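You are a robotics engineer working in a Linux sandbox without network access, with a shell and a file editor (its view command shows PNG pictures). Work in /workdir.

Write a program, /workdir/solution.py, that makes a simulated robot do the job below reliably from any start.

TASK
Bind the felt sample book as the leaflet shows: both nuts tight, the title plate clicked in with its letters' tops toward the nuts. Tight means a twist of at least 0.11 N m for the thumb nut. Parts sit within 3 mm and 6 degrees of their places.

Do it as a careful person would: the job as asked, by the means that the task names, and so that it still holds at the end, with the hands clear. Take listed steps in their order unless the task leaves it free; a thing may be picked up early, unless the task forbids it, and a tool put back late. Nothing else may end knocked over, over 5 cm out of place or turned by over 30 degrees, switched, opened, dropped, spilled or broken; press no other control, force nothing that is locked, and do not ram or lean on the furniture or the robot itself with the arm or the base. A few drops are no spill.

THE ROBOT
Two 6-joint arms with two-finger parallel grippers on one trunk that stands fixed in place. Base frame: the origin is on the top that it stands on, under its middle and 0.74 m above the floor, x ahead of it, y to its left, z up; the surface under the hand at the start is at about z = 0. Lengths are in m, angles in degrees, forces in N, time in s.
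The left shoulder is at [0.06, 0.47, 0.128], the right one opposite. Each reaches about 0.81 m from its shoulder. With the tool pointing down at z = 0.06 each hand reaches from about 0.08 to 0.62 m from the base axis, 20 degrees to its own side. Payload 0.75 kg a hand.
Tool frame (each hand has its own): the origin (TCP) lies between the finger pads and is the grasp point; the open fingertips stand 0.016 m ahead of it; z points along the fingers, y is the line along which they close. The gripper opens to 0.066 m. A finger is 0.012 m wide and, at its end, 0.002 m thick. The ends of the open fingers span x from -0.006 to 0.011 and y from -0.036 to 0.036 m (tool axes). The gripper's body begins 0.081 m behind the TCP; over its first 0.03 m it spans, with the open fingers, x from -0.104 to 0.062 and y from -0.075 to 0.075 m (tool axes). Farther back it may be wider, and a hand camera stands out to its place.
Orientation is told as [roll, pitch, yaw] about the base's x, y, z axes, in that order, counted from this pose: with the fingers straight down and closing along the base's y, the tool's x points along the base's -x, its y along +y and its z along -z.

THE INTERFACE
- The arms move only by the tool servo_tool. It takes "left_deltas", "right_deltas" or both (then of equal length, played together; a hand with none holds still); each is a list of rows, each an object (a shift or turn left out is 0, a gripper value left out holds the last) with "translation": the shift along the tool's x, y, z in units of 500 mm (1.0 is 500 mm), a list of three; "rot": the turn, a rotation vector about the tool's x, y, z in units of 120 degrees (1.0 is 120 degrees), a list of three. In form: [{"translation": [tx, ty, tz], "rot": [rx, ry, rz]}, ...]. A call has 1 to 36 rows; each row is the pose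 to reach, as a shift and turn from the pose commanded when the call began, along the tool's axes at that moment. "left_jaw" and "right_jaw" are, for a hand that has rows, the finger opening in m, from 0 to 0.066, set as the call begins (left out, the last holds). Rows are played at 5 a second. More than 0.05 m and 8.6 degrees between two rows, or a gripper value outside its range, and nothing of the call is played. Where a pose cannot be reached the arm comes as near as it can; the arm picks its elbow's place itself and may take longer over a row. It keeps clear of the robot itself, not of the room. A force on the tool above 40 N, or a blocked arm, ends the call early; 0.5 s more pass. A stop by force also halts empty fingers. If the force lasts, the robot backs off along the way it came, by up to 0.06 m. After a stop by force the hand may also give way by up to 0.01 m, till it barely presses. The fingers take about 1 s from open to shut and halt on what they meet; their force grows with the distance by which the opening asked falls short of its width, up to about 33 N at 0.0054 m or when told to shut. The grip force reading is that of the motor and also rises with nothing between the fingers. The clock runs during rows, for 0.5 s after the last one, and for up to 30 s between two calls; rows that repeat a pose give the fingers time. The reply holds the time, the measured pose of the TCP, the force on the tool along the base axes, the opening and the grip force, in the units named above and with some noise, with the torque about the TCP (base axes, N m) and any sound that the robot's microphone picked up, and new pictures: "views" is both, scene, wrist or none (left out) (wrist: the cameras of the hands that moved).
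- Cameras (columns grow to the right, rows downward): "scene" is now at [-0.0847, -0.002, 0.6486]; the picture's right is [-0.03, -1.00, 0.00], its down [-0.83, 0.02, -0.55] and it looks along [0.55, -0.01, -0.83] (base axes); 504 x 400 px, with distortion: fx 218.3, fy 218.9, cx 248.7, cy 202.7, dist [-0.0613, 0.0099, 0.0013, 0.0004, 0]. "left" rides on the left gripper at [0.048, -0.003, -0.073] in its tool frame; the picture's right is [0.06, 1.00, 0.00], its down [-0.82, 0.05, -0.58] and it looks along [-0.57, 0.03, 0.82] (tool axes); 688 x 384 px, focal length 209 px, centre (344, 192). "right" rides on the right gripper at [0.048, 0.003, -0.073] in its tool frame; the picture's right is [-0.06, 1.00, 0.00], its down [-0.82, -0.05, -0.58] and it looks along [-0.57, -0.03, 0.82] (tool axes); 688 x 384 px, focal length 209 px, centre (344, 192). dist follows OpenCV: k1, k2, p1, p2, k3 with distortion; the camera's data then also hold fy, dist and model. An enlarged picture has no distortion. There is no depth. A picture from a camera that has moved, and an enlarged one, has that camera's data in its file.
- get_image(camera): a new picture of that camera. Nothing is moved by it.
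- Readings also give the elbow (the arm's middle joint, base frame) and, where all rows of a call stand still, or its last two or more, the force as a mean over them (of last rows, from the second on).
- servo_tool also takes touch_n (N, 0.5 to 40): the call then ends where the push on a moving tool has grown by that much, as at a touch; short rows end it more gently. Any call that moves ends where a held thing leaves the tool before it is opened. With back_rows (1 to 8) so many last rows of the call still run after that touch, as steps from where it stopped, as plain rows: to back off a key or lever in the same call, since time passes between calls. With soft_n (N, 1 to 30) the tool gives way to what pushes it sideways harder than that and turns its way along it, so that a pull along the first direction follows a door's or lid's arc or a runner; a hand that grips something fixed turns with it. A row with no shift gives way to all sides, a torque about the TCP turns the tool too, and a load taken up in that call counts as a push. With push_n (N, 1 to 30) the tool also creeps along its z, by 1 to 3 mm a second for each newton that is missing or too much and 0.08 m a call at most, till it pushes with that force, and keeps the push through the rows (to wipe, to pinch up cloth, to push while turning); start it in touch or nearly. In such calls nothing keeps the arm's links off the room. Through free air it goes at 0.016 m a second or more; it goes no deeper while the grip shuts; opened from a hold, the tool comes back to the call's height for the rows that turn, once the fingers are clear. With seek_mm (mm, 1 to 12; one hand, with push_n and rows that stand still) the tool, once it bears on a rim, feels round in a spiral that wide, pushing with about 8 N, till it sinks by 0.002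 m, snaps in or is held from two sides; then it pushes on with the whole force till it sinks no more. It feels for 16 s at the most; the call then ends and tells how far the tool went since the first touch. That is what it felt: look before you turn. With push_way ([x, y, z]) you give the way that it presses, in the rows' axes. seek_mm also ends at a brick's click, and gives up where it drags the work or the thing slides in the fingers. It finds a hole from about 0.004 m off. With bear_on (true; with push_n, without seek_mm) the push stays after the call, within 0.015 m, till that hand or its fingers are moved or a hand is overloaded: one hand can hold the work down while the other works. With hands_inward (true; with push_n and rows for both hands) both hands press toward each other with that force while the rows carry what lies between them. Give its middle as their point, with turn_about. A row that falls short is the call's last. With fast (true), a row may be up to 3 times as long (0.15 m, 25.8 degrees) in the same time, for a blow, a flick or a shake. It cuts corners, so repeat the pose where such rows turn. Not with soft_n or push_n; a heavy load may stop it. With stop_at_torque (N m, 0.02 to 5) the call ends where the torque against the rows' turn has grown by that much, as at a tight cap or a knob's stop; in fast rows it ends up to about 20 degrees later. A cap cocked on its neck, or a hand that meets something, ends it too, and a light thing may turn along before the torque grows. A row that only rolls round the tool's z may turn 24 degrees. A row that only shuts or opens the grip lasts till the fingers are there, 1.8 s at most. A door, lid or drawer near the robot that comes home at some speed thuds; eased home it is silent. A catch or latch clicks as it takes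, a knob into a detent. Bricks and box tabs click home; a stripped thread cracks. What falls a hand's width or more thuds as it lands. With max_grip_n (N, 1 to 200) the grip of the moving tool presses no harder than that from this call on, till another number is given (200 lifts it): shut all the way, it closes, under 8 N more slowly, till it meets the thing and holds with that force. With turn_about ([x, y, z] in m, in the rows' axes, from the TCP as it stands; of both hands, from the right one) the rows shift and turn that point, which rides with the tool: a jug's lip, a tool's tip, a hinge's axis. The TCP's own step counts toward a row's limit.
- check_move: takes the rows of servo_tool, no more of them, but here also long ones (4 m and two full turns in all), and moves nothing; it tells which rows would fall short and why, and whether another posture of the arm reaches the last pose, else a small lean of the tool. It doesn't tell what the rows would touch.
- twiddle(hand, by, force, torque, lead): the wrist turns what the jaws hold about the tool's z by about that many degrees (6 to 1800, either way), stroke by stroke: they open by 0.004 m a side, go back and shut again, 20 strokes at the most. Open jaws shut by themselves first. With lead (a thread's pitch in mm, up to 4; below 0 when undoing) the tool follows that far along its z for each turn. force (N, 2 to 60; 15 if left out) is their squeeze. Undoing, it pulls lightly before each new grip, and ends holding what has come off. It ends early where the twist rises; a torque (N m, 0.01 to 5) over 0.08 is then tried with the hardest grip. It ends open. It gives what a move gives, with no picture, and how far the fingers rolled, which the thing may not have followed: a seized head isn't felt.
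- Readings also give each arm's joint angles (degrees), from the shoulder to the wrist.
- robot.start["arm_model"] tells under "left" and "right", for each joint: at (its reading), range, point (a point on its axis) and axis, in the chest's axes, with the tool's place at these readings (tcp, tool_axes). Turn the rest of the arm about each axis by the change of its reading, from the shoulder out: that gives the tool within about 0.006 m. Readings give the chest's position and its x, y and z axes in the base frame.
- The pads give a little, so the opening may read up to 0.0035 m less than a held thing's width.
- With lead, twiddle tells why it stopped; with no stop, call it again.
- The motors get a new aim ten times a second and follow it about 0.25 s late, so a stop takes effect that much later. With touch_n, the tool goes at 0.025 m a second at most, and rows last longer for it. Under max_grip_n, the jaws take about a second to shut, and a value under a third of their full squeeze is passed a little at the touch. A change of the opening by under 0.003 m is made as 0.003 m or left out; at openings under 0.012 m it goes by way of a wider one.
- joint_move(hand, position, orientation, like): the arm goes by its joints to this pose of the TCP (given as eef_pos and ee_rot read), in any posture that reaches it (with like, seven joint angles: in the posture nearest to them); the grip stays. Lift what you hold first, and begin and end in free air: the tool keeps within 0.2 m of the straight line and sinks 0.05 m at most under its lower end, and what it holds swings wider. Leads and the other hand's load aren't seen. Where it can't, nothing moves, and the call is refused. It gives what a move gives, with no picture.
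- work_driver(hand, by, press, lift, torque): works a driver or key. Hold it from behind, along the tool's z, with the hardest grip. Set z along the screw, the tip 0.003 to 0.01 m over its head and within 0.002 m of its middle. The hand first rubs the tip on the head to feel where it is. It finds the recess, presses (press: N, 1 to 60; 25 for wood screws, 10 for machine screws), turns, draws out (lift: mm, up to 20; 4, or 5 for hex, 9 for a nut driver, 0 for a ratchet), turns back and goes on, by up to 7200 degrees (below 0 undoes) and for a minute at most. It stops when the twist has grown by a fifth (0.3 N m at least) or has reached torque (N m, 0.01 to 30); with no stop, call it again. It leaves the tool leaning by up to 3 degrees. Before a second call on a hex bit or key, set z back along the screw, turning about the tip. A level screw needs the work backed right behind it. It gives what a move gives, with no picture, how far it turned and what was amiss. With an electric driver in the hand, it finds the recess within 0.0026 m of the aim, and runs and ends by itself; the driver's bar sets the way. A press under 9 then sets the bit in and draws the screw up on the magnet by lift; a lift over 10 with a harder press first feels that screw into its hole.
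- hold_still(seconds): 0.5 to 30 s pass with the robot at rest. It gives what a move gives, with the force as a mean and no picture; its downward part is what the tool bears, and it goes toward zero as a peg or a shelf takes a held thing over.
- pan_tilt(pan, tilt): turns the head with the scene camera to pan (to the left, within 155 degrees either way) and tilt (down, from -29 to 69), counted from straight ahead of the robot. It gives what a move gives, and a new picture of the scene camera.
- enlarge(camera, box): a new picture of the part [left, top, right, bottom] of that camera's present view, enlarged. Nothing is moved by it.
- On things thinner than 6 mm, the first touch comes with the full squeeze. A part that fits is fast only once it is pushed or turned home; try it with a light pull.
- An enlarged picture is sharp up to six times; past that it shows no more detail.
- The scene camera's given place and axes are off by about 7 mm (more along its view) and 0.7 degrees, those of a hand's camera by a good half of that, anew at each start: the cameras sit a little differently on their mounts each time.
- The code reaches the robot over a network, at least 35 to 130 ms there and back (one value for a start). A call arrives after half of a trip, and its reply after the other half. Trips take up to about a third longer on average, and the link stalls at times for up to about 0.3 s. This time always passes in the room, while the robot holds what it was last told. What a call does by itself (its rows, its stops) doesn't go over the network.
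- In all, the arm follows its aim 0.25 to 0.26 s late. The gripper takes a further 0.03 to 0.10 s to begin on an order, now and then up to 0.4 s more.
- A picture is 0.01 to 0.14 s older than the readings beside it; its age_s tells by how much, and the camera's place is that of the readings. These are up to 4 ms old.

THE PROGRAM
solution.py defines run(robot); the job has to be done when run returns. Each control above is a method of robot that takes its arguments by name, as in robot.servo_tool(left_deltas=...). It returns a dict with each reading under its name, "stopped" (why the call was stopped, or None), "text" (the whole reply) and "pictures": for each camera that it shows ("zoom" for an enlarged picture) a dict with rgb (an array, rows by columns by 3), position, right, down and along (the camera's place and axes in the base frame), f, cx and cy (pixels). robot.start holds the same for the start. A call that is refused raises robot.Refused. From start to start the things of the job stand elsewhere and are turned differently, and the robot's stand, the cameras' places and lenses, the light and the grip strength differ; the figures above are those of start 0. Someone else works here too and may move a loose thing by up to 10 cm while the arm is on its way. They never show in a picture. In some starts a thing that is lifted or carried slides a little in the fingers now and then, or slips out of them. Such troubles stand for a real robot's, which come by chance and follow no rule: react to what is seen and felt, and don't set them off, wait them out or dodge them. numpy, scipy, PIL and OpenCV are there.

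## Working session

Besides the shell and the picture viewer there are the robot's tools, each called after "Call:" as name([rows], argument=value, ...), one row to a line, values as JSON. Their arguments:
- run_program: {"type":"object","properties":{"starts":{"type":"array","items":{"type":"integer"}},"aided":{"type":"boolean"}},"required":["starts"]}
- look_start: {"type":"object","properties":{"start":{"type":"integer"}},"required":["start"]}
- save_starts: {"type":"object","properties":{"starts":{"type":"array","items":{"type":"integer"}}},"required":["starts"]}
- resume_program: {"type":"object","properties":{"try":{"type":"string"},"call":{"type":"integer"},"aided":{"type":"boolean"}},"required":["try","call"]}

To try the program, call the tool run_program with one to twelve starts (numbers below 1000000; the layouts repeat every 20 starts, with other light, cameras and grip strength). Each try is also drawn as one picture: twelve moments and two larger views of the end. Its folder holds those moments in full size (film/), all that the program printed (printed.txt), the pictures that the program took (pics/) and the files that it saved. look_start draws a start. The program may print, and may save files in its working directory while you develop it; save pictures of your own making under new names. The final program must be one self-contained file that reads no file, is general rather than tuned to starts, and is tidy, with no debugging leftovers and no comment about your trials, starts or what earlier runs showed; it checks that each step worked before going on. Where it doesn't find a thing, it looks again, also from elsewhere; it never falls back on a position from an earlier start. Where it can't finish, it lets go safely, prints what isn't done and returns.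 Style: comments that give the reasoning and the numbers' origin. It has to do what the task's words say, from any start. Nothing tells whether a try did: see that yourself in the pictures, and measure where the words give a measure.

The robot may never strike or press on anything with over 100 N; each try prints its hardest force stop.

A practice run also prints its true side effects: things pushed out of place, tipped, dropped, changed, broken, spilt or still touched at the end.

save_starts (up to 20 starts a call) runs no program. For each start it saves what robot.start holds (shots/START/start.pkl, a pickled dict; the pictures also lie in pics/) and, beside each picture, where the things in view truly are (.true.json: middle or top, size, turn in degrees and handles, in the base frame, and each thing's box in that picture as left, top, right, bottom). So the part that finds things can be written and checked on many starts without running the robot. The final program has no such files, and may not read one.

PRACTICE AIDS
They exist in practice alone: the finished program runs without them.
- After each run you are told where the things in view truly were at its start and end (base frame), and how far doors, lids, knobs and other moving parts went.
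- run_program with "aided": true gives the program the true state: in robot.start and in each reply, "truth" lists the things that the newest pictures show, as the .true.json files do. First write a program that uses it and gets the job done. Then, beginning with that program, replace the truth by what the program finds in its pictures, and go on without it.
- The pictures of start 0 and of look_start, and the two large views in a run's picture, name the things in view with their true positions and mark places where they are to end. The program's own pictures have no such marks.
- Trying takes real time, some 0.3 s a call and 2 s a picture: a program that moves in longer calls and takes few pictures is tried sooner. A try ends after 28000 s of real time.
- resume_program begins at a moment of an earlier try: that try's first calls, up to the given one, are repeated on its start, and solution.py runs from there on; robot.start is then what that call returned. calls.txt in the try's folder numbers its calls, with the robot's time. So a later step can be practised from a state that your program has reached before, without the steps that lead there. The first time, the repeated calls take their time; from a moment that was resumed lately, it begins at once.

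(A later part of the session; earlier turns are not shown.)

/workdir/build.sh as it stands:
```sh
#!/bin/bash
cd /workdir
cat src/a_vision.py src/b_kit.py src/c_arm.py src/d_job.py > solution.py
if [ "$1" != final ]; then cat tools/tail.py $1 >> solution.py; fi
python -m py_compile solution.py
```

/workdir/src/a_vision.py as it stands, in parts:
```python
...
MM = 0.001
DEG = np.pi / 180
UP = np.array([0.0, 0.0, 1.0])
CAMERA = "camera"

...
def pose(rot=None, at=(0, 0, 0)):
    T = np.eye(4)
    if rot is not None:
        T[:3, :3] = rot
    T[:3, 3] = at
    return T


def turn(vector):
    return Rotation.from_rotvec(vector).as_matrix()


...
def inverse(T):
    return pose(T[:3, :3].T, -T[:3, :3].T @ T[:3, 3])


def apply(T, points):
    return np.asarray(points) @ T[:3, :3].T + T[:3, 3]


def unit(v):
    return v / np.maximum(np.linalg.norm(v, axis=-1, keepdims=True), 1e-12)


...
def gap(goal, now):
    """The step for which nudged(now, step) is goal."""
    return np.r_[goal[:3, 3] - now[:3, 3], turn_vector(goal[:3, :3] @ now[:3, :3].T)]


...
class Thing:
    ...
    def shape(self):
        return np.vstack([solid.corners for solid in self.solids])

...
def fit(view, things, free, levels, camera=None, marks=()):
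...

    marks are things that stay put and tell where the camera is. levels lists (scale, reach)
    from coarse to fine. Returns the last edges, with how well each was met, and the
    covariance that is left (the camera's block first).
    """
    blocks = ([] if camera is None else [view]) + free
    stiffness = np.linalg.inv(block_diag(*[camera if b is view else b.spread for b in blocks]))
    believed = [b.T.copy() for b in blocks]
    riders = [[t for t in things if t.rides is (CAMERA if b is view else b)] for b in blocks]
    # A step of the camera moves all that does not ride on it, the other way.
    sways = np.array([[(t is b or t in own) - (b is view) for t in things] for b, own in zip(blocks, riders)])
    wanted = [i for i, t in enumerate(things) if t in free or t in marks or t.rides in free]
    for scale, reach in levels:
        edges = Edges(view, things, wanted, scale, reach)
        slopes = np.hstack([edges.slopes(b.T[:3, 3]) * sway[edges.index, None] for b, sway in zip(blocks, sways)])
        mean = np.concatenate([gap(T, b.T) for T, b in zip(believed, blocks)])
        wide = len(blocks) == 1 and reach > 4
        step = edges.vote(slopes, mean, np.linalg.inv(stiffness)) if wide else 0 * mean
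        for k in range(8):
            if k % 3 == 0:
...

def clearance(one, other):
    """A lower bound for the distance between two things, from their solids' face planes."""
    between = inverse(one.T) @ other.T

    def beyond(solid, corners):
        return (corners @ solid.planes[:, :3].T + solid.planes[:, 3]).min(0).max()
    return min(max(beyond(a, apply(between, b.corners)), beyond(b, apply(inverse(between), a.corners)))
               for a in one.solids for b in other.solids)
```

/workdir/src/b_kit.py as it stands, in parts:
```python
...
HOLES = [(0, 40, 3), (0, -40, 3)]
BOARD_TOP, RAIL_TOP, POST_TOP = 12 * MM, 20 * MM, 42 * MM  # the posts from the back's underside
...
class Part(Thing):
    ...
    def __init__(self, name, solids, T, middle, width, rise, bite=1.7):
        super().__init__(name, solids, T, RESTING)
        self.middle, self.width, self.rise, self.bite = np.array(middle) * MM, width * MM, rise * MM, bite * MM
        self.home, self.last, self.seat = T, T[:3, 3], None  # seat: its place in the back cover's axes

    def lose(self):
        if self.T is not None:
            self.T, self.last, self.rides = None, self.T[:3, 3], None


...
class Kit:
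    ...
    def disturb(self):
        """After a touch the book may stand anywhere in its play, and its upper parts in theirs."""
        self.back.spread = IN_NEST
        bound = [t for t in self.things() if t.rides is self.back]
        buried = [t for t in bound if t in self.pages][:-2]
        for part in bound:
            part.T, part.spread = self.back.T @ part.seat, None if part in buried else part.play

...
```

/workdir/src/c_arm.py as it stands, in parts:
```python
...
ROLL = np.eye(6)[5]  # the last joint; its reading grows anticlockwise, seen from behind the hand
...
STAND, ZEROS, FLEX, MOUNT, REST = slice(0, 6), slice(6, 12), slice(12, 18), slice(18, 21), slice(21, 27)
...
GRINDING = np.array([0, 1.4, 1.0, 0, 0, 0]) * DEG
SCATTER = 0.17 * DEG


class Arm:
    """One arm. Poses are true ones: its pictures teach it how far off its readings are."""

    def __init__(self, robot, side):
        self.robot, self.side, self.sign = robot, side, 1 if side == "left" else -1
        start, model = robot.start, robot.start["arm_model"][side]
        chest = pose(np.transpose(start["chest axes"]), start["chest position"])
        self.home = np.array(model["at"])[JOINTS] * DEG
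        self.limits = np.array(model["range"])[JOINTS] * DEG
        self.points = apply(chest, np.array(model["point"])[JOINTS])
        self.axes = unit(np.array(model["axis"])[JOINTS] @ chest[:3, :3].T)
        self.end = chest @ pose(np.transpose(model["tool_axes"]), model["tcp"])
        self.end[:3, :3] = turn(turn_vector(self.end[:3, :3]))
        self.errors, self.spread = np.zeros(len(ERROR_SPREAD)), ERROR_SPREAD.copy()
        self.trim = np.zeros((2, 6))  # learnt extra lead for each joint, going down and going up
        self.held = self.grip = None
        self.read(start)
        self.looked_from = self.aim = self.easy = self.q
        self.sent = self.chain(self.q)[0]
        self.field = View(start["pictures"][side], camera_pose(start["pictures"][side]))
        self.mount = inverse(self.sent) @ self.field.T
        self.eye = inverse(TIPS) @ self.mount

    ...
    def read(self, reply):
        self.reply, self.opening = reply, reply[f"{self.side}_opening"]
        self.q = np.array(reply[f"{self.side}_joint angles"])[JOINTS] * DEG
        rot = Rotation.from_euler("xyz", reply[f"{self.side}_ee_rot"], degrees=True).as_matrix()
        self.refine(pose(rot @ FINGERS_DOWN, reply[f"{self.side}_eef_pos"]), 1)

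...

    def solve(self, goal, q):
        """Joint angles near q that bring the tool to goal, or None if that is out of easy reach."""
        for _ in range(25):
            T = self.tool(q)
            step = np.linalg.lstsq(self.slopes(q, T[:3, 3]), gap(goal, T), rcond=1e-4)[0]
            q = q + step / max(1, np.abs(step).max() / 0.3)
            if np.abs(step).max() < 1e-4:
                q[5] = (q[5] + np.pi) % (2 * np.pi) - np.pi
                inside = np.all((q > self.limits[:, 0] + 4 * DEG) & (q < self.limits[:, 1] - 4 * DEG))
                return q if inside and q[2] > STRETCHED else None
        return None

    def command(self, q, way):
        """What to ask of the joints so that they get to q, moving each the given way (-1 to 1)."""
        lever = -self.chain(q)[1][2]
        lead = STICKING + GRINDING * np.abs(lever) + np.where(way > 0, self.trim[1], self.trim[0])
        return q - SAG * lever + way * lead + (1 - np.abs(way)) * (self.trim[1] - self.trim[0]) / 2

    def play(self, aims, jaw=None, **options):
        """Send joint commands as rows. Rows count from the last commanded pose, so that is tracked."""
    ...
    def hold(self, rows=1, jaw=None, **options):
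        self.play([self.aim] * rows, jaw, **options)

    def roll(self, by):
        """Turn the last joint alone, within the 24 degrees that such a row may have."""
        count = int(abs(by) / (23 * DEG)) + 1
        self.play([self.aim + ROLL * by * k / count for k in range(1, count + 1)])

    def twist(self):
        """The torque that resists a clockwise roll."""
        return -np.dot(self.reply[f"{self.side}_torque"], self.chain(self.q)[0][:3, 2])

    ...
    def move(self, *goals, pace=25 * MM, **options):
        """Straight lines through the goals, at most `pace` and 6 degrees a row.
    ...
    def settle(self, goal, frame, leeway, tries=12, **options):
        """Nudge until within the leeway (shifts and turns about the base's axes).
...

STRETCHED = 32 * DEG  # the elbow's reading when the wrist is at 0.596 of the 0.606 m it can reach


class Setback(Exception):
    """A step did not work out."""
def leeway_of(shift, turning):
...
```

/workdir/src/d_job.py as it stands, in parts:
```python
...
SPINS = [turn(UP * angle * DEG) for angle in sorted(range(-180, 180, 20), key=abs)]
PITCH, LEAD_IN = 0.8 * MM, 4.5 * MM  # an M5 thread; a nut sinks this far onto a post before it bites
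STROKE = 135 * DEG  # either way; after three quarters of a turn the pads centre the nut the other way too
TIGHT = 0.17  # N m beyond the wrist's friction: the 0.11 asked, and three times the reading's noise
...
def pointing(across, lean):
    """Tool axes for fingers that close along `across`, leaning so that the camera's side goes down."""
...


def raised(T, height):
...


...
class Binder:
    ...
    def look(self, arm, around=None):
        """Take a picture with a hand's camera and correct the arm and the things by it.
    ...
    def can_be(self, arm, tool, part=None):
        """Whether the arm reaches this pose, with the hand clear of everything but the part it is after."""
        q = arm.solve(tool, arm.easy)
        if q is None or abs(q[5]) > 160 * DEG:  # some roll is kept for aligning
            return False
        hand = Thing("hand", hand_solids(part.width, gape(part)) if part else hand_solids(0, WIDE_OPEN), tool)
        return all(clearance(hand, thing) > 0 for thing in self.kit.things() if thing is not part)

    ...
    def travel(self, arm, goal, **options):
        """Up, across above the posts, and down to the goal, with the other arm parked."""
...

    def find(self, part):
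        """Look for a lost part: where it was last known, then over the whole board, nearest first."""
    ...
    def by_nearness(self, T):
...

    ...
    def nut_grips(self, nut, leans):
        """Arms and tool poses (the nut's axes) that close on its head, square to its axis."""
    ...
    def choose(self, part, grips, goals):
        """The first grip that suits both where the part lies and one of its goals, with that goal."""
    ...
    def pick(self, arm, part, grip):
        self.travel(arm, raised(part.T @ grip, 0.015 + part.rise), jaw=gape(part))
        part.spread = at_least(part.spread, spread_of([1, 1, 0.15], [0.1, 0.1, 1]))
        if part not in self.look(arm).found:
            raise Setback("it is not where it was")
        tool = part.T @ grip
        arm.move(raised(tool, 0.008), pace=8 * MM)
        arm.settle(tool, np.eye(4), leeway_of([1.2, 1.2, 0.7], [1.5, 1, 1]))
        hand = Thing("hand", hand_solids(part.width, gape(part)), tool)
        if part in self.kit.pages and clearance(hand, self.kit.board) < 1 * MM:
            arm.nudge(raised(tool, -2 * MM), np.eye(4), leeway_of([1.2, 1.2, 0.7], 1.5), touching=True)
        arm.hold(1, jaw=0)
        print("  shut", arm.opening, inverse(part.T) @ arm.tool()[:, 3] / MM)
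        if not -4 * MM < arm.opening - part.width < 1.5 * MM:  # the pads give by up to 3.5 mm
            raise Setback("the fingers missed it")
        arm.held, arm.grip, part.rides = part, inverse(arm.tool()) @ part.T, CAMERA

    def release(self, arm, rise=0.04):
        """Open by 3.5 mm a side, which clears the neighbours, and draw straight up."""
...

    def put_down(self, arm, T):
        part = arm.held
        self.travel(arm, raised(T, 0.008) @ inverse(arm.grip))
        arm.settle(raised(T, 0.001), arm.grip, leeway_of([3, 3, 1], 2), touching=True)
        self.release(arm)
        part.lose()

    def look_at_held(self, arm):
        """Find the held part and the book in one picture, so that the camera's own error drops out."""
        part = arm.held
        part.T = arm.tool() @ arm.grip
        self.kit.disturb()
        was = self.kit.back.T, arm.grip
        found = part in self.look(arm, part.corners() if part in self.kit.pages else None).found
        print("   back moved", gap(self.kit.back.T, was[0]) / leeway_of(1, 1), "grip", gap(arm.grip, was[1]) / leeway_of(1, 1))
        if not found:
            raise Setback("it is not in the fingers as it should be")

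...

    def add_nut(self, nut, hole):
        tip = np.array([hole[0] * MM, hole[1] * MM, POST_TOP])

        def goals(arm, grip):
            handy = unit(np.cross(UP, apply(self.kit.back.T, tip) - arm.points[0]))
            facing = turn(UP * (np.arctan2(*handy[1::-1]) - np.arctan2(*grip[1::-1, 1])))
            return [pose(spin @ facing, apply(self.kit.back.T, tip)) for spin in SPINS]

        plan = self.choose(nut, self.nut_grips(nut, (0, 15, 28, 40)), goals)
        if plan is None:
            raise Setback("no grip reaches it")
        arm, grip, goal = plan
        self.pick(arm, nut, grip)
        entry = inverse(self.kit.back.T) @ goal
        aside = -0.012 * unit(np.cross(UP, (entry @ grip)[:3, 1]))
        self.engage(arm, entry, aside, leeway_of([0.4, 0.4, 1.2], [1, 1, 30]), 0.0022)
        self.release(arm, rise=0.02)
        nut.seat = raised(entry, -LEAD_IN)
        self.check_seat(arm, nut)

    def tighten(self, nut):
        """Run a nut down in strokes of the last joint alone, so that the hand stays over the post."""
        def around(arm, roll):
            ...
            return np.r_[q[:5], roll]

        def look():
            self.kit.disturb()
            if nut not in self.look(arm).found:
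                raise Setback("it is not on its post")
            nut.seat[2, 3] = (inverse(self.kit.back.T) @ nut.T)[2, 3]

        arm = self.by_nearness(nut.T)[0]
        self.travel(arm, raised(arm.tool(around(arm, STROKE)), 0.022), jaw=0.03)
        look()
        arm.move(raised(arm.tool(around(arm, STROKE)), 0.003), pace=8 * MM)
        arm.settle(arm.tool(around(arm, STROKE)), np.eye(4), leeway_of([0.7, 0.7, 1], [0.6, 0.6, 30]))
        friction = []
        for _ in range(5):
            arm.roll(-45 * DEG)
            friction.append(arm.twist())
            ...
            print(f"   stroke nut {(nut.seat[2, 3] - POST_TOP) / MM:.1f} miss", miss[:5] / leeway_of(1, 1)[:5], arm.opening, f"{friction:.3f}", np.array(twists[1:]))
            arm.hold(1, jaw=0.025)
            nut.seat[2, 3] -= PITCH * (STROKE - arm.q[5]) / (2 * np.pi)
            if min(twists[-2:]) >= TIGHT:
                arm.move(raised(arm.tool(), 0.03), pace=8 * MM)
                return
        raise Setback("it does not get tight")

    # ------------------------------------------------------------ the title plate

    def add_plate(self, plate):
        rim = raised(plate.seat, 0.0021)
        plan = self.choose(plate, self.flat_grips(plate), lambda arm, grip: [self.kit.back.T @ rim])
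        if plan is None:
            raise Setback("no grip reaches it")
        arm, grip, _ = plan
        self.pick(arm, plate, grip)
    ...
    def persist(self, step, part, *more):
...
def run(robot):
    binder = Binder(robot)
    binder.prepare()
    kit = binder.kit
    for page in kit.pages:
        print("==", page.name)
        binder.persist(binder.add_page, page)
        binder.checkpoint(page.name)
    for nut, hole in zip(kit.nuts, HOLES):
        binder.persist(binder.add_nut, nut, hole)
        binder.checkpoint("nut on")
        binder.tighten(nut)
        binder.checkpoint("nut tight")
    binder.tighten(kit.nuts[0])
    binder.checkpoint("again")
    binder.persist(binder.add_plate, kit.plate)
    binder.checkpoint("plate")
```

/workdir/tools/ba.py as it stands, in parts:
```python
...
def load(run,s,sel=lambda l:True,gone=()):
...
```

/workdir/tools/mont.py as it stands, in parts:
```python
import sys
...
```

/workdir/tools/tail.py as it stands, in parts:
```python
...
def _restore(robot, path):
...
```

```bash
cd /workdir && cat runs/027_start0/printed.txt | cut -c1-200
```

```text
  look 0 call 297 right blur 1.6 met 0.72 of 469 back cover:18/19
  candidate [394.73  10.68  20.  ] 6.9112396
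  look 1 call 300 left blur 4.5 met 0.93 of 14 back cover:0/0
  ways [(45, 0), (42, 0), (22, 54)] [436.17  47.07  13.05]
  look 2 call 302 left blur 4.6 met 0.98 of 206 back cover:0/0
  ways [(86, 0), (74, 0)] [436.12  47.88  13.07]
  look 3 call 304 left blur 1.5 met 0.90 of 605 back cover:15/16 thumb nut:24/25
  shut 0.0164 [   1.67   -2.59    4.83 1000.  ]
  look 4 call 313 left blur 1.2 met 0.98 of 371 back cover:26/27 thumb nut:17/24
   back moved [ 0.55  0.15 -0.03 -0.04 -0.01  0.27] grip [ 0.78 -0.3   1.27 -0.15  0.67 -0.01]
   beside [ 5.31 -9.39  3.45  0.8   0.49 -0.1 ] [1.3, -2.0, -0.6]
   aligned [-0.22 -0.28  3.    0.01  0.03  0.96] [3.0, -3.8, 0.8]
   engaged [-0.57 -0.14 -4.48  0.55  0.36  2.6 ] [-1.8, 1.6, -1.3]
  look 5 call 317 left blur 0.9 met 0.98 of 439 back cover:11/12 thumb nut:17/26
   back moved [ 0.12  0.4  -0.03 -0.09 -0.01  0.17] grip [-0.12 -0.22  0.36 -0.25  0.92 -0.01]
   seen [-0.35 -0.66 -4.64  1.55  0.71  2.48] [-1.8, 1.6, -1.3]
  look 6 call 320 left blur 1.2 met 0.96 of 604 back cover:7/10 thumb nut:31/48
  lies True 0.79 [-0.12 -0.22  1.87  0.47 -0.15  0.  ]
CHECKPOINT 320 nut on
  look 7 call 322 left blur 1.7 met 0.98 of 340 back cover:0/0 thumb nut:24/28
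  look 8 call 342 left blur 0.8 met 0.98 of 335 back cover:0/0 thumb nut:26/28
   stroke nut -5.6 miss [ 1.12 -2.71  2.01 -0.03 -0.02] 0.0167 -0.002 [ 0.05  0.02 -0.    0.02  0.01  0.04  0.03  0.01  0.01]
  look 9 call 355 left blur 0.6 met 0.95 of 318 back cover:0/0 thumb nut:23/29
   stroke nut -6.0 miss [-0.98 -0.38 -0.08  0.25  0.18] 0.0166 -0.002 [-0.04  0.01  0.    0.02 -0.03  0.01  0.04  0.01  0.02]
  look 10 call 368 left blur 0.5 met 0.96 of 318 back cover:0/0 thumb nut:23/29
   stroke nut -6.8 miss [-0.   -0.63 -0.07 -0.07  0.  ] 0.0164 -0.002 [ 0.02  0.05 -0.01  0.03  0.04  0.    0.05  0.01  0.03]
  look 11 call 381 left blur 0.4 met 0.96 of 328 back cover:0/0 thumb nut:22/29
   stroke nut -7.4 miss [-0.13 -1.04  1.17 -0.21 -0.11] 0.016 -0.002 [ 0.05  0.   -0.02  0.02  0.01  0.    0.02  0.07  0.04  0.03]
  look 12 call 395 left blur 0.4 met 0.93 of 323 back cover:0/0 thumb nut:16/28
   stroke nut -8.2 miss [ 1.51  0.34  0.2  -0.15 -0.11] 0.0158 -0.002 [ 0.05  0.03  0.01  0.03  0.05  0.04  0.   -0.01 -0.02]
  look 13 call 408 left blur 0.5 met 0.94 of 322 back cover:0/0 thumb nut:22/29
   stroke nut -8.8 miss [-0.05 -0.63  0.69 -0.13 -0.  ] 0.0158 -0.002 [0.   0.02 0.02 0.04 0.03 0.02 0.06 0.05 0.08 0.06 0.04 0.01]
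  look 14 call 424 left blur 0.4 met 0.95 of 325 back cover:0/0 thumb nut:19/28
   stroke nut -9.4 miss [-0.19  0.31 -0.06  0.05  0.07] 0.0167 -0.002 [ 0.01  0.05  0.01  0.04 -0.03  0.05  0.07  0.06  0.05  0.01 -0.01]
  look 15 call 439 left blur 0.4 met 0.95 of 328 back cover:0/0 thumb nut:21/29
   stroke nut -10.2 miss [-0.49  1.11  0.14  0.21  0.11] 0.0158 -0.002 [0.03 0.05 0.02 0.02 0.01 0.02 0.07 0.13 0.12 0.13 0.14 0.19 0.23]
CHECKPOINT 455 nut tight
  look 16 call 458 right blur 0.8 met 0.70 of 479 back cover:16/16 thumb nut:10/23
  candidate [394.73  10.68  20.  ] 6.860866
  look 17 call 461 left blur 4.5 met 0.55 of 29 back cover:0/0 thumb nut:2/13
  ways [(49, 0), (41, 164), (31, 21)] [393.67   9.57  13.11]
  look 18 call 463 left blur 4.3 met 0.68 of 431 back cover:4/4 thumb nut:27/48
  ways [(87, 0), (77, 163)] [393.35  10.97  13.11]
  look 19 call 465 left blur 4.4 met 0.94 of 537 back cover:0/0 thumb nut:29/57
  ways [(119, 0)] [392.86   9.57  13.11]
  look 20 call 467 left blur 1.4 met 0.57 of 416 back cover:25/29 thumb nut:9/10 thumb nut:23/25
  shut 0.0167 [   2.4    -0.14    4.62 1000.  ]
  look 21 call 475 left blur 1.5 met 0.68 of 527 back cover:36/43 thumb nut:0/0 thumb nut:16/22
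   back moved [ 0.14 -0.6  -0.    0.01  0.    0.08] grip [ 0.22 -0.41  0.38 -0.27  1.71  0.01]
   beside [-6.54  7.48  3.6  -1.21 -0.94  0.06] [-3.6, 6.4, -2.8]
thumb nut: the left arm cannot reach [ 0.33 -0.06  0.06]
         ~~~~~~^^^^^^^^^^^^^^^^
  File "solution.py", line 877, in joints
    raise Setback(f"the {self.side} arm cannot reach {goal[:3, 3].round(3)}")
<run_path>.Setback: the left arm cannot reach [ 0.33 -0.06  0.06]

During handling of the above exception, another exception occurred:

Traceback (most recent call last):
  File "solution.py", line 1460, in run
    _run(_Logged(robot))
    ~~~~^^^^^^^^^^^^^^^^
  File "solution.py", line 1477, in _run
    binder.persist(binder.add_nut, nut, hole)
    ~~~~~~~~~~~~~~^^^^^^^^^^^^^^^^^^^^^^^^^^^
  File "solution.py", line 1378, in persist
    self.withdraw()
    ~~~~~~~~~~~~~^^
  File "solution.py", line 1365, in withdraw
    self.put_down(arm, arm.held.home)
    ~~~~~~~~~~~~~^^^^^^^^^^^^^^^^^^^^
  File "solution.py", line 1180, in put_down
    self.travel(arm, raised(T, 0.008) @ inverse(arm.grip))
    ~~~~~~~~~~~^^^^^^^^^^^^^^^^^^^^^^^^^^^^^^^^^^^^^^^^^^^
  File "solution.py", line 1063, in travel
    arm.move(*[raised(T, CRUISE - T[2, 3]) for T in (now, goal) if T[2, 3] < CRUISE], goal, **options)
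    ~~~~~~~~^^^^^^^^^^^^^^^^^^^^^^^^^^^^^^^^^^^^^^^^^^^^^^^^^^^^^^^^^^^^^^^^^^^^^^^^^^^^^^^^^^^^^^^^^^
  File "solution.py", line 885, in move
    first, last = path[-1][5], joints(goal, path[-1])[5]
                               ~~~~~~^^^^^^^^^^^^^^^^
  File "solution.py", line 877, in joints
    raise Setback(f"the {self.side} arm cannot reach {goal[:3, 3].round(3)}")
<run_path>.Setback: the left arm cannot reach [ 0.43 -0.02  0.07]

real 338 cpu 25
```

```bash
cd /workdir && python tools/mont.py pics/m.png 2 0.8 1 runs/027_start0/look0{06,16,18,21}.jpg
```

```text
(no output)
```

View /workdir/pics/m.png

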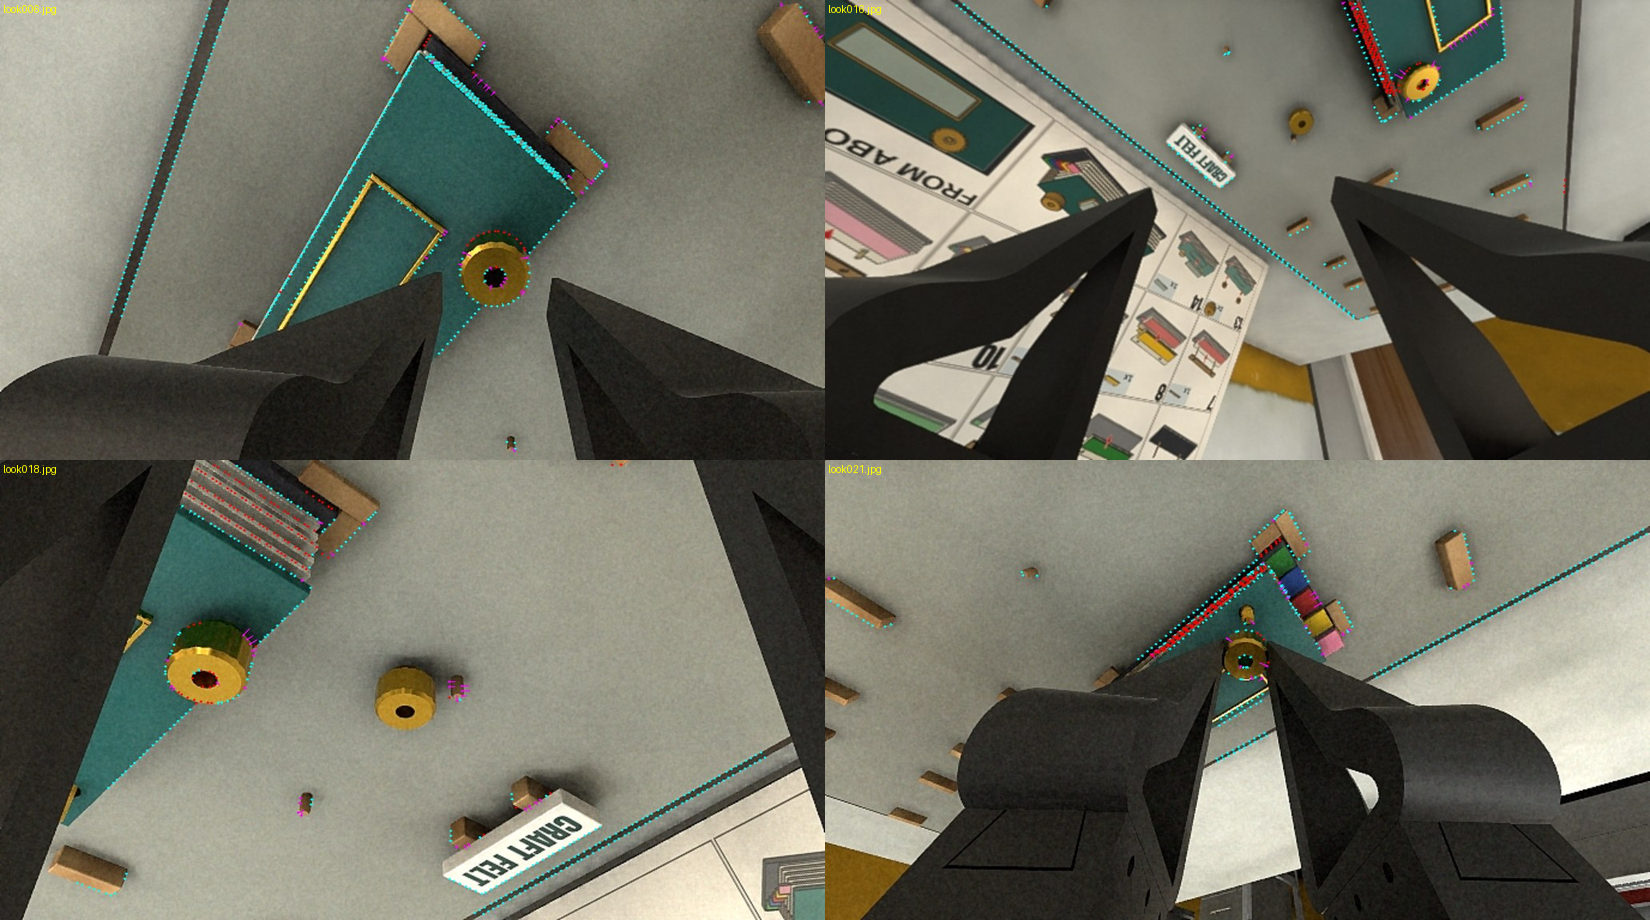

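```bash
cd /workdir && python - <<'E'
s=open('src/a_vision.py').read()
s=s.replace("if t in free or t in marks or t.rides in free]","if t in free or t in marks or t.rides in free and t.spread is not None]")
a=s.index('def clearance(')
s=s[:a]+'''def clearance(one, other):
    """A lower bound for the distance between two things, up to 10 mm, from their solids' face planes."""
    def gaps(thing, facing):
        corners = apply(inverse(thing.T) @ facing.T, facing.shape())
        firsts = np.cumsum([0] + [len(solid.corners) for solid in facing.solids[:-1]])
        return np.array([np.minimum.reduceat(corners @ solid.planes[:, :3].T + solid.planes[:, 3], firsts).max(1)
                         for solid in thing.solids])
    return np.maximum(gaps(one, other), gaps(other, one).T).min()
'''
s=s.replace("two things, up to 10 mm, from","two things, from")
open('src/a_vision.py','w').write(s)

s=open('src/c_arm.py').read()
s=s.replace('''    def solve(self, goal, q):
        """Joint angles near q that bring the tool to goal, or None if that is out of easy reach."""''','''    def solve(self, goal, q):
        """Joint angles near q that bring the tool to goal, or None if that is out of reach."""''')
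s=s.replace('''STRETCHED = 32 * DEG  # the elbow's reading when the wrist is at 0.596 of the 0.606 m it can reach


''','')
s=s.replace('''SCATTER = 0.17 * DEG
''','''SCATTER = 0.17 * DEG

# The elbow reads 11 degrees when the arm is straight. Plans keep 25 mm of reach in hand for
# the way there and for aligning, and 10 degrees of roll.
STRETCHED, BENT, ROLLED = 16 * DEG, 45 * DEG, 160 * DEG
''')
s=s.replace('''    def command(self''','''    def reaches(self, goal):
        q = self.solve(goal, self.easy)
        return q is not None and q[2] > BENT and abs(q[5]) < ROLLED

    def command(self''')
s=s.replace("self.held = self.grip = None","self.held = self.grip = self.taken_from = None")
open('src/c_arm.py','w').write(s)

s=open('src/b_kit.py').read()
s=s.replace("self.home, self.last, self.seat = T, T[:3, 3], None","self.last, self.seat = T[:3, 3], None")
open('src/b_kit.py','w').write(s)

s=open('src/d_job.py').read()
s=s.replace('''        q = arm.solve(tool, arm.easy)
        if q is None or abs(q[5]) > 160 * DEG:  # some roll is kept for aligning
            return False
''','''        if not arm.reaches(tool):
            return False
''')
s=s.replace('''        arm.held, arm.grip, part.rides = part, inverse(arm.tool()) @ part.T, CAMERA
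''','''        arm.held, arm.grip, arm.taken_from, part.rides = part, inverse(arm.tool()) @ part.T, arm.tool(), CAMERA
''')
a=s.index('    def put_down('); b=s.index('    def look_at_held(')
s=s[:a]+'''    def put_down(self, arm, tool):
        self.travel(arm, raised(tool, 0.01))
        arm.move(raised(tool, 0.004), pace=4 * MM)
        arm.settle(raised(tool, 0.001), np.eye(4), leeway_of([3, 3, 1], 2), touching=True)
        self.release(arm)

'''+s[b:]
s=s.replace("self.put_down(arm, arm.held.home)","self.put_down(arm, arm.taken_from)")
a=s.index('    def add_nut('); b=s.index('        def goals(arm, grip):')
s=s[:a]+'''    def spun(self, arm, tool):
        """The same tool pose at every heading, first with the wrist toward its shoulder."""
        handy = unit(np.cross(UP, tool[:3, 3] - arm.points[0]))
        facing = turn(UP * (np.arctan2(*handy[1::-1]) - np.arctan2(*tool[1::-1, 1])))
        return [spin @ facing for spin in SPINS]

    def turn_up(self, nut):
        """Turn a tipped nut upward as far as the hand may lean, and set it down in the open.

        That is 75 degrees at best: an upturned nut then falls on its side, and from there upright.
        """
        leans, plans = (0, 20, -20, 40, -35), []
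        for arm, grip in self.nut_grips(nut, leans):
            if self.can_be(arm, nut.T @ grip, nut):
                for lean in leans:
                    rot = pointing(np.array([1.0, 0, 0]), lean * DEG) @ grip[:3, :3].T
                    plans.append((round(np.arccos(np.clip(rot[2, 2], -1, 1)) / (10 * DEG)), len(plans), arm, grip, rot))
        for *_, arm, grip, rot in sorted(plans):
            spot = apply(self.kit.board.T, [-0.02, arm.sign * 0.175, BOARD_TOP - (nut.shape() @ rot[2]).min()])
            for spin in self.spun(arm, pose(rot, spot) @ grip):
                tool = pose(spin @ rot, spot) @ grip
                if self.can_be(arm, tool, nut):
                    self.pick(arm, nut, grip)
                    self.put_down(arm, tool @ inverse(grip) @ inverse(arm.grip))
                    nut.lose()
                    return self.find(nut)
        raise Setback("no grip reaches it")

    def add_nut(self, nut):
        for _ in range(4):
            if nut.T[2, 2] < np.cos(15 * DEG):
                self.turn_up(nut)
        if nut.T[2, 2] < np.cos(15 * DEG):
            raise Setback("it does not stand upright")
        taken = [np.sign(other.seat[1, 3]) for other in self.kit.nuts if other.rides is self.kit.back]
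        tip = min((np.array([x * MM, y * MM, POST_TOP]) for x, y, _ in HOLES if np.sign(y) not in taken),
                  key=lambda tip: np.linalg.norm(apply(self.kit.back.T, tip) - nut.T[:3, 3]))

'''+s[b:]
a=s.index('        def goals(arm, grip):'); b=s.index('        plan = self.choose(nut, self.nut_grips')
s=s[:a]+'''        def goals(arm, grip):
            at = apply(self.kit.back.T, tip)
            return [pose(spin, at) for spin in self.spun(arm, pose(at=at) @ grip)]

'''+s[b:]
a=s.index('        arm = self.by_nearness(nut.T)[0]'); b=s.index('    # ------------------------------------------------------------ the title plate')
s=s[:a]+'''        arm, friction = self.by_nearness(nut.T)[0], []
        self.travel(arm, raised(arm.tool(around(arm, STROKE)), 0.022), jaw=0.03)
        look()
        arm.move(arm.tool(around(arm, STROKE)), pace=8 * MM)
        for _ in range(20):
            # Rolling shakes the other joints out of their friction, so the command is mended after it.
            goal = around(arm, STROKE)
            miss = gap(arm.tool(goal), arm.tool())[:3]
            aim = np.r_[(arm.aim + 0.8 * (goal - arm.q))[:5], STROKE]
            if not friction or np.linalg.norm(miss) > 2 * MM:
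                arm.play([aim])
                for _ in range(6):
                    arm.roll(-40 * DEG)
                    friction.append(arm.twist())
                print("   dry", miss / MM, np.mean(friction))
            else:
                arm.play([aim], jaw=0)
                if arm.opening < nut.width - 4 * MM:
                    raise Setback("the fingers missed it")
                twists, step = [0.0], 8 * DEG
                while arm.aim[5] > -STROKE and min(twists[-2:]) < TIGHT:
                    arm.roll(-step)
                    twists.append(arm.twist() - np.mean(friction))
                    step = (8 if twists[-1] > 0.07 else 33) * DEG
                print(f"   stroke nut {(nut.seat[2, 3] - POST_TOP) / MM:.1f} miss", miss / MM, arm.opening, np.array(twists[1:]))
                arm.hold(1, jaw=0.027)
                nut.seat[2, 3] -= PITCH * (STROKE - arm.q[5]) / (2 * np.pi)
                if min(twists[-2:]) >= TIGHT:
                    arm.move(raised(arm.tool(), 0.03), pace=8 * MM)
                    return look()
            arm.roll(STROKE - arm.aim[5])
            look()
        raise Setback("it does not get tight")

'''+s[b:]
s=s.replace("PITCH, LEAD_IN = 0.8 * MM, 4.5 * MM  # an M5 thread; a nut","PITCH, LEAD_IN = 0.9 * MM, 4.5 * MM  # as seen; a nut")
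s=s.replace('''    for nut, hole in zip(kit.nuts, HOLES):
        binder.persist(binder.add_nut, nut, hole)''','''    for nut in kit.nuts:
        binder.persist(binder.add_nut, nut)''')
open('src/d_job.py','w').write(s)
E
sed -i 's/^CAMERA = "camera"$/CAMERA = "camera"/' src/a_vision.py
cat > /tmp/x6.py <<'E'
def _run(robot):
    binder = _restore(robot, "/workdir/runs/027_start0/state0455.pkl")
    kit = binder.kit; kit.disturb()
    for nut in kit.nuts[1:]:
        binder.persist(binder.add_nut, nut)
        binder.checkpoint("nut on")
        binder.tighten(nut)
        binder.checkpoint("nut tight")
    binder.tighten(kit.nuts[0])
    binder.checkpoint("again")
    binder.persist(binder.add_plate, kit.plate)
    binder.checkpoint("plate")
E
sed -i 's/if t.rides is (CAMERA if b is view else b)/if t.rides == (CAMERA if b is view else b)/' src/a_vision.py
./build.sh /tmp/x6.py
```

```text
(no output)
```

Call:
resume_program(try="027_start0", call=455)

```text
start 0: the program ran to its end; ended at 661 s after 46 calls; force stops 0; side effects: none; picture: runs/028_start0/film.png
truly, at the start (base frame, m): green sample leaf middle [0.275, 0.164, 0.022], turned -90.0 degrees; spacer strip middle [0.275, 0.325, 0.022], turned -90.0 degrees; blue sample leaf middle [0.455, -0.186, 0.022], turned -90.0 degrees; spacer strip middle [0.365, 0.325, 0.022], turned -90.0 degrees; red sample leaf middle [0.455, 0.164, 0.022], turned -90.0 degrees; spacer strip middle [0.455, 0.325, 0.022], turned -90.0 degrees; yellow sample leaf middle [0.275, -0.186, 0.022], turned -90.0 degrees; spacer strip middle [0.275, -0.345, 0.022], turned -90.0 degrees; pink sample leaf middle [0.365, 0.164, 0.022], turned -90.0 degrees; spacer strip middle [0.365, -0.345, 0.022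], turned -90.0 degrees; front cover middle [0.365, -0.181, 0.023], turned -90.0 degrees; thumb nut middle [0.43, 0.059, 0.019], turned 75.0 degrees; thumb nut middle [0.388, 0.02, 0.019], turned -176.0 degrees; title plate middle [0.465, -0.01, 0.023], turned -90.0 degrees; back cover middle [0.305, -0.01, 0.033], turned -90.0 degrees; sample book kit board middle [0.365, -0.01, 0.01], turned -90.0 degrees
truly, at the end (base frame, m): green sample leaf middle [0.305, -0.012, 0.019], turned -90.0 degrees; blue sample leaf middle [0.305, -0.012, 0.024], turned -90.0 degrees; red sample leaf middle [0.305, -0.011, 0.029], turned -90.0 degrees; yellow sample leaf middle [0.305, -0.011, 0.034], turned -90.0 degrees; pink sample leaf middle [0.305, -0.011, 0.039], turned -90.0 degrees; front cover middle [0.306, -0.006, 0.044], turned -90.0 degrees; thumb nut middle [0.324, 0.03, 0.051], turned 25.0 degrees; thumb nut middle [0.324, -0.05, 0.056], turned -147.0 degrees; title plate middle [0.465, -0.01, 0.023], turned -90.0 degrees; back cover middle [0.306, -0.01, 0.033], turned -90.0 degrees; sample book kit board middle [0.365, -0.01, 0.01], turned -90.0 degrees
55
  ways [(112, 0)] [392.91   9.58  13.11]
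  look 4 call 467 left blur 1.5 met 0.96 of 414 back cover:5/5 thumb nut:27/34 thumb nut:23/23
  shut 0.0167 [   0.15   -3.23    6.59 1000.  ]
  look 5 call 473 left blur 1.4 met 0.97 of 316 back cover:4/5 thumb nut:0/0 thumb nut:17/24
   back moved [ 0.23 -0.15 -0.01  0.03 -0.01 -0.26] grip [-0.27  0.26 -0.2   0.48  0.59 -0.08]
   beside [ 7.2  -9.74  6.38  0.59  0.95  0.37] [-2.9, 5.3, -2.3]
   aligned [-0.01  0.05  2.55  0.09  0.11 -1.81] [0.3, 0.7, -0.6]
   engaged [-0.71 -0.02 -1.77  0.4   0.27 -1.89] [-2.6, 5.2, -0.6]
  look 6 call 480 left blur 0.7 met 0.99 of 321 back cover:6/6 thumb nut:0/0 thumb nut:22/25
   back moved [ 0.3  -0.45 -0.01  0.03 -0.01  0.19] grip [ 0.14 -0.05 -0.07  0.31  0.6  -0.06]
   beside [  6.08 -10.45   8.17   0.31   0.79   0.02] [1.3, -3.4, 0.3]
   aligned [ 0.22  0.35  2.92  0.39 -0.31 -1.2 ] [-0.8, -0.6, -1.1]
   engaged [-0.71  0.01 -3.15  0.82 -0.22 -2.59] [1.0, -2.3, -1.3]
  look 7 call 497 left blur 0.9 met 0.96 of 313 back cover:0/0 thumb nut:0/0 thumb nut:16/23
   back moved [ 0.44 -0.29  0.01  0.04 -0.02  0.24] grip [ 0.5  -0.12 -0.45  0.06  0.24 -0.03]
   seen [-0.96  0.96 -2.97  1.01  0.   -2.75] [1.0, -2.3, -1.3]
  look 8 call 500 left blur 0.8 met 0.95 of 341 back cover:14/18 thumb nut:0/0 thumb nut:19/27
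  lies True 0.80 [-0.08 -0.04  0.02  0.1  -0.16 -0.  ]
CHECKPOINT 500 nut on
Traceback (most recent call last):
  File "solution.py", line 1502, in run
    _run(_Logged(robot))
    ~~~~^^^^^^^^^^^^^^^^
  File "solution.py", line 1513, in _run
    binder.tighten(nut)
    ~~~~~~~~~~~~~~^^^^^
  File "solution.py", line 1355, in tighten
    self.travel(arm, raised(arm.tool(around(arm, STROKE)), 0.022), jaw=0.03)
    ~~~~~~~~~~~^^^^^^^^^^^^^^^^^^^^^^^^^^^^^^^^^^^^^^^^^^^^^^^^^^^^^^^^^^^^^
  File "solution.py", line 1067, in travel
    arm.move(*[raised(T, CRUISE - T[2, 3]) for T in (now, goal) if T[2, 3] < CRUISE], goal, **options)
    ~~~~~~~~^^^^^^^^^^^^^^^^^^^^^^^^^^^^^^^^^^^^^^^^^^^^^^^^^^^^^^^^^^^^^^^^^^^^^^^^^^^^^^^^^^^^^^^^^^
  File "solution.py", line 899, in move
    path.append(joints(rolled(nudged(start, step * share), first + share * (last - first)), path[-1]))
                ~~~~~~^^^^^^^^^^^^^^^^^^^^^^^^^^^^^^^^^^^^^^^^^^^^^^^^^^^^^^^^^^^^^^^^^^^^^^^^^^^^^^^
  File "solution.py", line 885, in joints
    raise Setback(f"the {self.side} arm cannot reach {goal[:3, 3].round(3)}")
<run_path>.Setback: the right arm cannot reach [ 0.28 -0.11  0.09]

real 52 cpu 8
```

```bash
cd /workdir && cat runs/028_start0/printed.txt | cut -c1-200
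```

```text
  look 0 call 458 right blur 0.8 met 0.93 of 360 back cover:15/15 thumb nut:8/24
  candidate [394.73  10.68  20.  ] 6.808329
  look 1 call 461 left blur 4.5 met 0.65 of 23 back cover:0/0 thumb nut:0/6
  ways [(46, 0), (42, 162)] [393.8    9.52  13.1 ]
  look 2 call 463 left blur 4.4 met 0.89 of 324 back cover:4/4 thumb nut:32/55
  ways [(81, 0), (78, 163)] [393.34  11.02  13.11]
  look 3 call 465 left blur 4.4 met 0.93 of 528 back cover:0/0 thumb nut:21/55
  ways [(112, 0)] [392.91   9.58  13.11]
  look 4 call 467 left blur 1.5 met 0.96 of 414 back cover:5/5 thumb nut:27/34 thumb nut:23/23
  shut 0.0167 [   0.15   -3.23    6.59 1000.  ]
  look 5 call 473 left blur 1.4 met 0.97 of 316 back cover:4/5 thumb nut:0/0 thumb nut:17/24
   back moved [ 0.23 -0.15 -0.01  0.03 -0.01 -0.26] grip [-0.27  0.26 -0.2   0.48  0.59 -0.08]
   beside [ 7.2  -9.74  6.38  0.59  0.95  0.37] [-2.9, 5.3, -2.3]
   aligned [-0.01  0.05  2.55  0.09  0.11 -1.81] [0.3, 0.7, -0.6]
   engaged [-0.71 -0.02 -1.77  0.4   0.27 -1.89] [-2.6, 5.2, -0.6]
  look 6 call 480 left blur 0.7 met 0.99 of 321 back cover:6/6 thumb nut:0/0 thumb nut:22/25
   back moved [ 0.3  -0.45 -0.01  0.03 -0.01  0.19] grip [ 0.14 -0.05 -0.07  0.31  0.6  -0.06]
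   beside [  6.08 -10.45   8.17   0.31   0.79   0.02] [1.3, -3.4, 0.3]
   aligned [ 0.22  0.35  2.92  0.39 -0.31 -1.2 ] [-0.8, -0.6, -1.1]
   engaged [-0.71  0.01 -3.15  0.82 -0.22 -2.59] [1.0, -2.3, -1.3]
  look 7 call 497 left blur 0.9 met 0.96 of 313 back cover:0/0 thumb nut:0/0 thumb nut:16/23
   back moved [ 0.44 -0.29  0.01  0.04 -0.02  0.24] grip [ 0.5  -0.12 -0.45  0.06  0.24 -0.03]
   seen [-0.96  0.96 -2.97  1.01  0.   -2.75] [1.0, -2.3, -1.3]
  look 8 call 500 left blur 0.8 met 0.95 of 341 back cover:14/18 thumb nut:0/0 thumb nut:19/27
  lies True 0.80 [-0.08 -0.04  0.02  0.1  -0.16 -0.  ]
CHECKPOINT 500 nut on
Traceback (most recent call last):
  File "solution.py", line 1502, in run
    _run(_Logged(robot))
    ~~~~^^^^^^^^^^^^^^^^
  File "solution.py", line 1513, in _run
    binder.tighten(nut)
    ~~~~~~~~~~~~~~^^^^^
  File "solution.py", line 1355, in tighten
    self.travel(arm, raised(arm.tool(around(arm, STROKE)), 0.022), jaw=0.03)
    ~~~~~~~~~~~^^^^^^^^^^^^^^^^^^^^^^^^^^^^^^^^^^^^^^^^^^^^^^^^^^^^^^^^^^^^^
  File "solution.py", line 1067, in travel
    arm.move(*[raised(T, CRUISE - T[2, 3]) for T in (now, goal) if T[2, 3] < CRUISE], goal, **options)
    ~~~~~~~~^^^^^^^^^^^^^^^^^^^^^^^^^^^^^^^^^^^^^^^^^^^^^^^^^^^^^^^^^^^^^^^^^^^^^^^^^^^^^^^^^^^^^^^^^^
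  File "solution.py", line 899, in move
    path.append(joints(rolled(nudged(start, step * share), first + share * (last - first)), path[-1]))
                ~~~~~~^^^^^^^^^^^^^^^^^^^^^^^^^^^^^^^^^^^^^^^^^^^^^^^^^^^^^^^^^^^^^^^^^^^^^^^^^^^^^^^
  File "solution.py", line 885, in joints
    raise Setback(f"the {self.side} arm cannot reach {goal[:3, 3].round(3)}")
<run_path>.Setback: the right arm cannot reach [ 0.28 -0.11  0.09]

real 52 cpu 8
```

```bash
cd /workdir && python - <<'E'
s=open('src/c_arm.py').read()
s=s.replace('''        for _ in range(25):
            T = self.tool(q)
''','''        left = self.tool(q)[:3, :3].T @ goal[:3, :3]
        q = q - ROLL * np.arctan2(left[1, 0] - left[0, 1], left[0, 0] + left[1, 1])  # or the wrist might flip
        for _ in range(25):
            T = self.tool(q)
''')
s=s.replace("return q if inside and q[2] > STRETCHED else None","return q if inside and min(q[2], q[4]) > STRETCHED else None")
open('src/c_arm.py','w').write(s)
E
cat > /tmp/x6.py <<'E'
def _run(robot):
    binder = _restore(robot, "/workdir/runs/028_start0/state0500.pkl")
    kit = binder.kit; kit.disturb()
    for nut in kit.nuts[1:]:
        binder.tighten(nut)
        binder.checkpoint("nut tight")
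    binder.tighten(kit.nuts[0])
    binder.checkpoint("again")
    binder.persist(binder.add_plate, kit.plate)
    binder.checkpoint("plate")
E
./build.sh /tmp/x6.py
```

```text
(no output)
```

Call:
resume_program(try="028_start0", call=500)

```text
start 0: the program ran to its end; ended at 661 s after 1 calls; force stops 0; side effects: none; picture: runs/029_start0/film.png
truly, at the start (base frame, m): green sample leaf middle [0.275, 0.164, 0.022], turned -90.0 degrees; spacer strip middle [0.275, 0.325, 0.022], turned -90.0 degrees; blue sample leaf middle [0.455, -0.186, 0.022], turned -90.0 degrees; spacer strip middle [0.365, 0.325, 0.022], turned -90.0 degrees; red sample leaf middle [0.455, 0.164, 0.022], turned -90.0 degrees; spacer strip middle [0.455, 0.325, 0.022], turned -90.0 degrees; yellow sample leaf middle [0.275, -0.186, 0.022], turned -90.0 degrees; spacer strip middle [0.275, -0.345, 0.022], turned -90.0 degrees; pink sample leaf middle [0.365, 0.164, 0.022], turned -90.0 degrees; spacer strip middle [0.365, -0.345, 0.022], turned -90.0 degrees; front cover middle [0.365, -0.181, 0.023], turned -90.0 degrees; thumb nut middle [0.43, 0.059, 0.019], turned 75.0 degrees; thumb nut middle [0.388, 0.02, 0.019], turned -176.0 degrees; title plate middle [0.465, -0.01, 0.023], turned -90.0 degrees; back cover middle [0.305, -0.01, 0.033], turned -90.0 degrees; sample book kit board middle [0.365, -0.01, 0.01], turned -90.0 degrees
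truly, at the end (base frame, m): green sample leaf middle [0.305, -0.012, 0.019], turned -90.0 degrees; spacer strip middle [0.323, -0.01, 0.02], turned -90.0 degrees; blue sample leaf middle [0.305, -0.012, 0.024], turned -90.0 degrees; spacer strip middle [0.323, -0.01, 0.04], turned -90.0 degrees; red sample leaf middle [0.305, -0.011, 0.029], turned -90.0 degrees; spacer strip middle [0.324, -0.011, 0.03], turned -90.0 degrees; yellow sample leaf middle [0.305, -0.011, 0.034], turned -90.0 degrees; spacer strip middle [0.324, -0.01, 0.025], turned -90.0 degrees; pink sample leaf middle [0.305, -0.011, 0.039], turned -90.0 degrees; spacer strip middle [0.323, -0.011, 0.035], turned -90.0 degrees; front cover middle [0.306, -0.006, 0.044], turned -90.0 degrees; thumb nut middle [0.324, 0.03, 0.051], turned 25.0 degrees; thumb nut middle [0.324, -0.05, 0.056], turned -147.0 degrees; title plate middle [0.465, -0.01, 0.023], turned -90.0 degrees; back cover middle [0.306, -0.01, 0.033], turned -90.0 degrees; sample book kit board middle [0.365, -0.01, 0.01], turned -90.0 degrees
Traceback (most recent call last):
  File "solution.py", line 1504, in run
    _run(_Logged(robot))
    ~~~~^^^^^^^^^^^^^^^^
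  File "solution.py", line 1513, in _run
    binder.tighten(nut)
    ~~~~~~~~~~~~~~^^^^^
  File "solution.py", line 1357, in tighten
    self.travel(arm, raised(arm.tool(around(arm, STROKE)), 0.022), jaw=0.03)
    ~~~~~~~~~~~^^^^^^^^^^^^^^^^^^^^^^^^^^^^^^^^^^^^^^^^^^^^^^^^^^^^^^^^^^^^^
  File "solution.py", line 1069, in travel
    arm.move(*[raised(T, CRUISE - T[2, 3]) for T in (now, goal) if T[2, 3] < CRUISE], goal, **options)
    ~~~~~~~~^^^^^^^^^^^^^^^^^^^^^^^^^^^^^^^^^^^^^^^^^^^^^^^^^^^^^^^^^^^^^^^^^^^^^^^^^^^^^^^^^^^^^^^^^^
  File "solution.py", line 901, in move
    path.append(joints(rolled(nudged(start, step * share), first + share * (last - first)), path[-1]))
                ~~~~~~^^^^^^^^^^^^^^^^^^^^^^^^^^^^^^^^^^^^^^^^^^^^^^^^^^^^^^^^^^^^^^^^^^^^^^^^^^^^^^^
  File "solution.py", line 887, in joints
    raise Setback(f"the {self.side} arm cannot reach {goal[:3, 3].round(3)}")
<run_path>.Setback: the right arm cannot reach [ 0.28 -0.11  0.09]

real 1 cpu 1
```

```bash
cd /workdir && cat runs/029_start0/printed.txt | cut -c1-200 | head -40
```

```text
Traceback (most recent call last):
  File "solution.py", line 1504, in run
    _run(_Logged(robot))
    ~~~~^^^^^^^^^^^^^^^^
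  File "solution.py", line 1513, in _run
    binder.tighten(nut)
    ~~~~~~~~~~~~~~^^^^^
  File "solution.py", line 1357, in tighten
    self.travel(arm, raised(arm.tool(around(arm, STROKE)), 0.022), jaw=0.03)
    ~~~~~~~~~~~^^^^^^^^^^^^^^^^^^^^^^^^^^^^^^^^^^^^^^^^^^^^^^^^^^^^^^^^^^^^^
  File "solution.py", line 1069, in travel
    arm.move(*[raised(T, CRUISE - T[2, 3]) for T in (now, goal) if T[2, 3] < CRUISE], goal, **options)
    ~~~~~~~~^^^^^^^^^^^^^^^^^^^^^^^^^^^^^^^^^^^^^^^^^^^^^^^^^^^^^^^^^^^^^^^^^^^^^^^^^^^^^^^^^^^^^^^^^^
  File "solution.py", line 901, in move
    path.append(joints(rolled(nudged(start, step * share), first + share * (last - first)), path[-1]))
                ~~~~~~^^^^^^^^^^^^^^^^^^^^^^^^^^^^^^^^^^^^^^^^^^^^^^^^^^^^^^^^^^^^^^^^^^^^^^^^^^^^^^^
  File "solution.py", line 887, in joints
    raise Setback(f"the {self.side} arm cannot reach {goal[:3, 3].round(3)}")
<run_path>.Setback: the right arm cannot reach [ 0.28 -0.11  0.09]

real 1 cpu 1
```

```bash
cd /workdir && cat >> tools/lk.py <<'E'
def state(path):
    class U(pickle.Unpickler):
        def persistent_load(s, n): return globals()[n]
    b = Binder.__new__(Binder); b.__dict__.update(U(open('/workdir/runs/'+path, "rb")).load()); b.robot = None
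    return b
E
python - <<'E'
exec(open('/workdir/tools/lk.py').read())
b=state('028_start0/state0500.pkl'); arm=b.arms[1]; nut=b.kit.nuts[1]
print(arm.q/DEG, arm.easy/DEG, arm.limits/DEG, arm.errors[ZEROS]/DEG)
post = apply(b.kit.back.T, np.r_[nut.seat[:2, 3], POST_TOP - 0.0055])
q = arm.solve(pose(pointing(unit(np.cross(UP, post - arm.points[0])), 0), post), arm.easy); print(q/DEG, post)
print(arm.tool(q))
E
```

```text
[ 69.73 -27.48 128.05   0.35  76.44 -21.47] [52. 17. 68.  0. 95. 52.] [[-175.  175.]
 [-104.   70.]
 [   2.  178.]
 [-175.  175.]
 [-105.  126.]
 [-175.  175.]] [-1.03 -0.1   0.44 -0.32  2.64 -0.08]
[58.66 31.03 75.95  0.46 69.99  0.53] [ 0.33 -0.06  0.05]
[[-0.55 -0.84  0.    0.33]
 [-0.84  0.55 -0.   -0.06]
 [ 0.   -0.   -1.    0.05]
 [ 0.    0.    0.    1.  ]]
```

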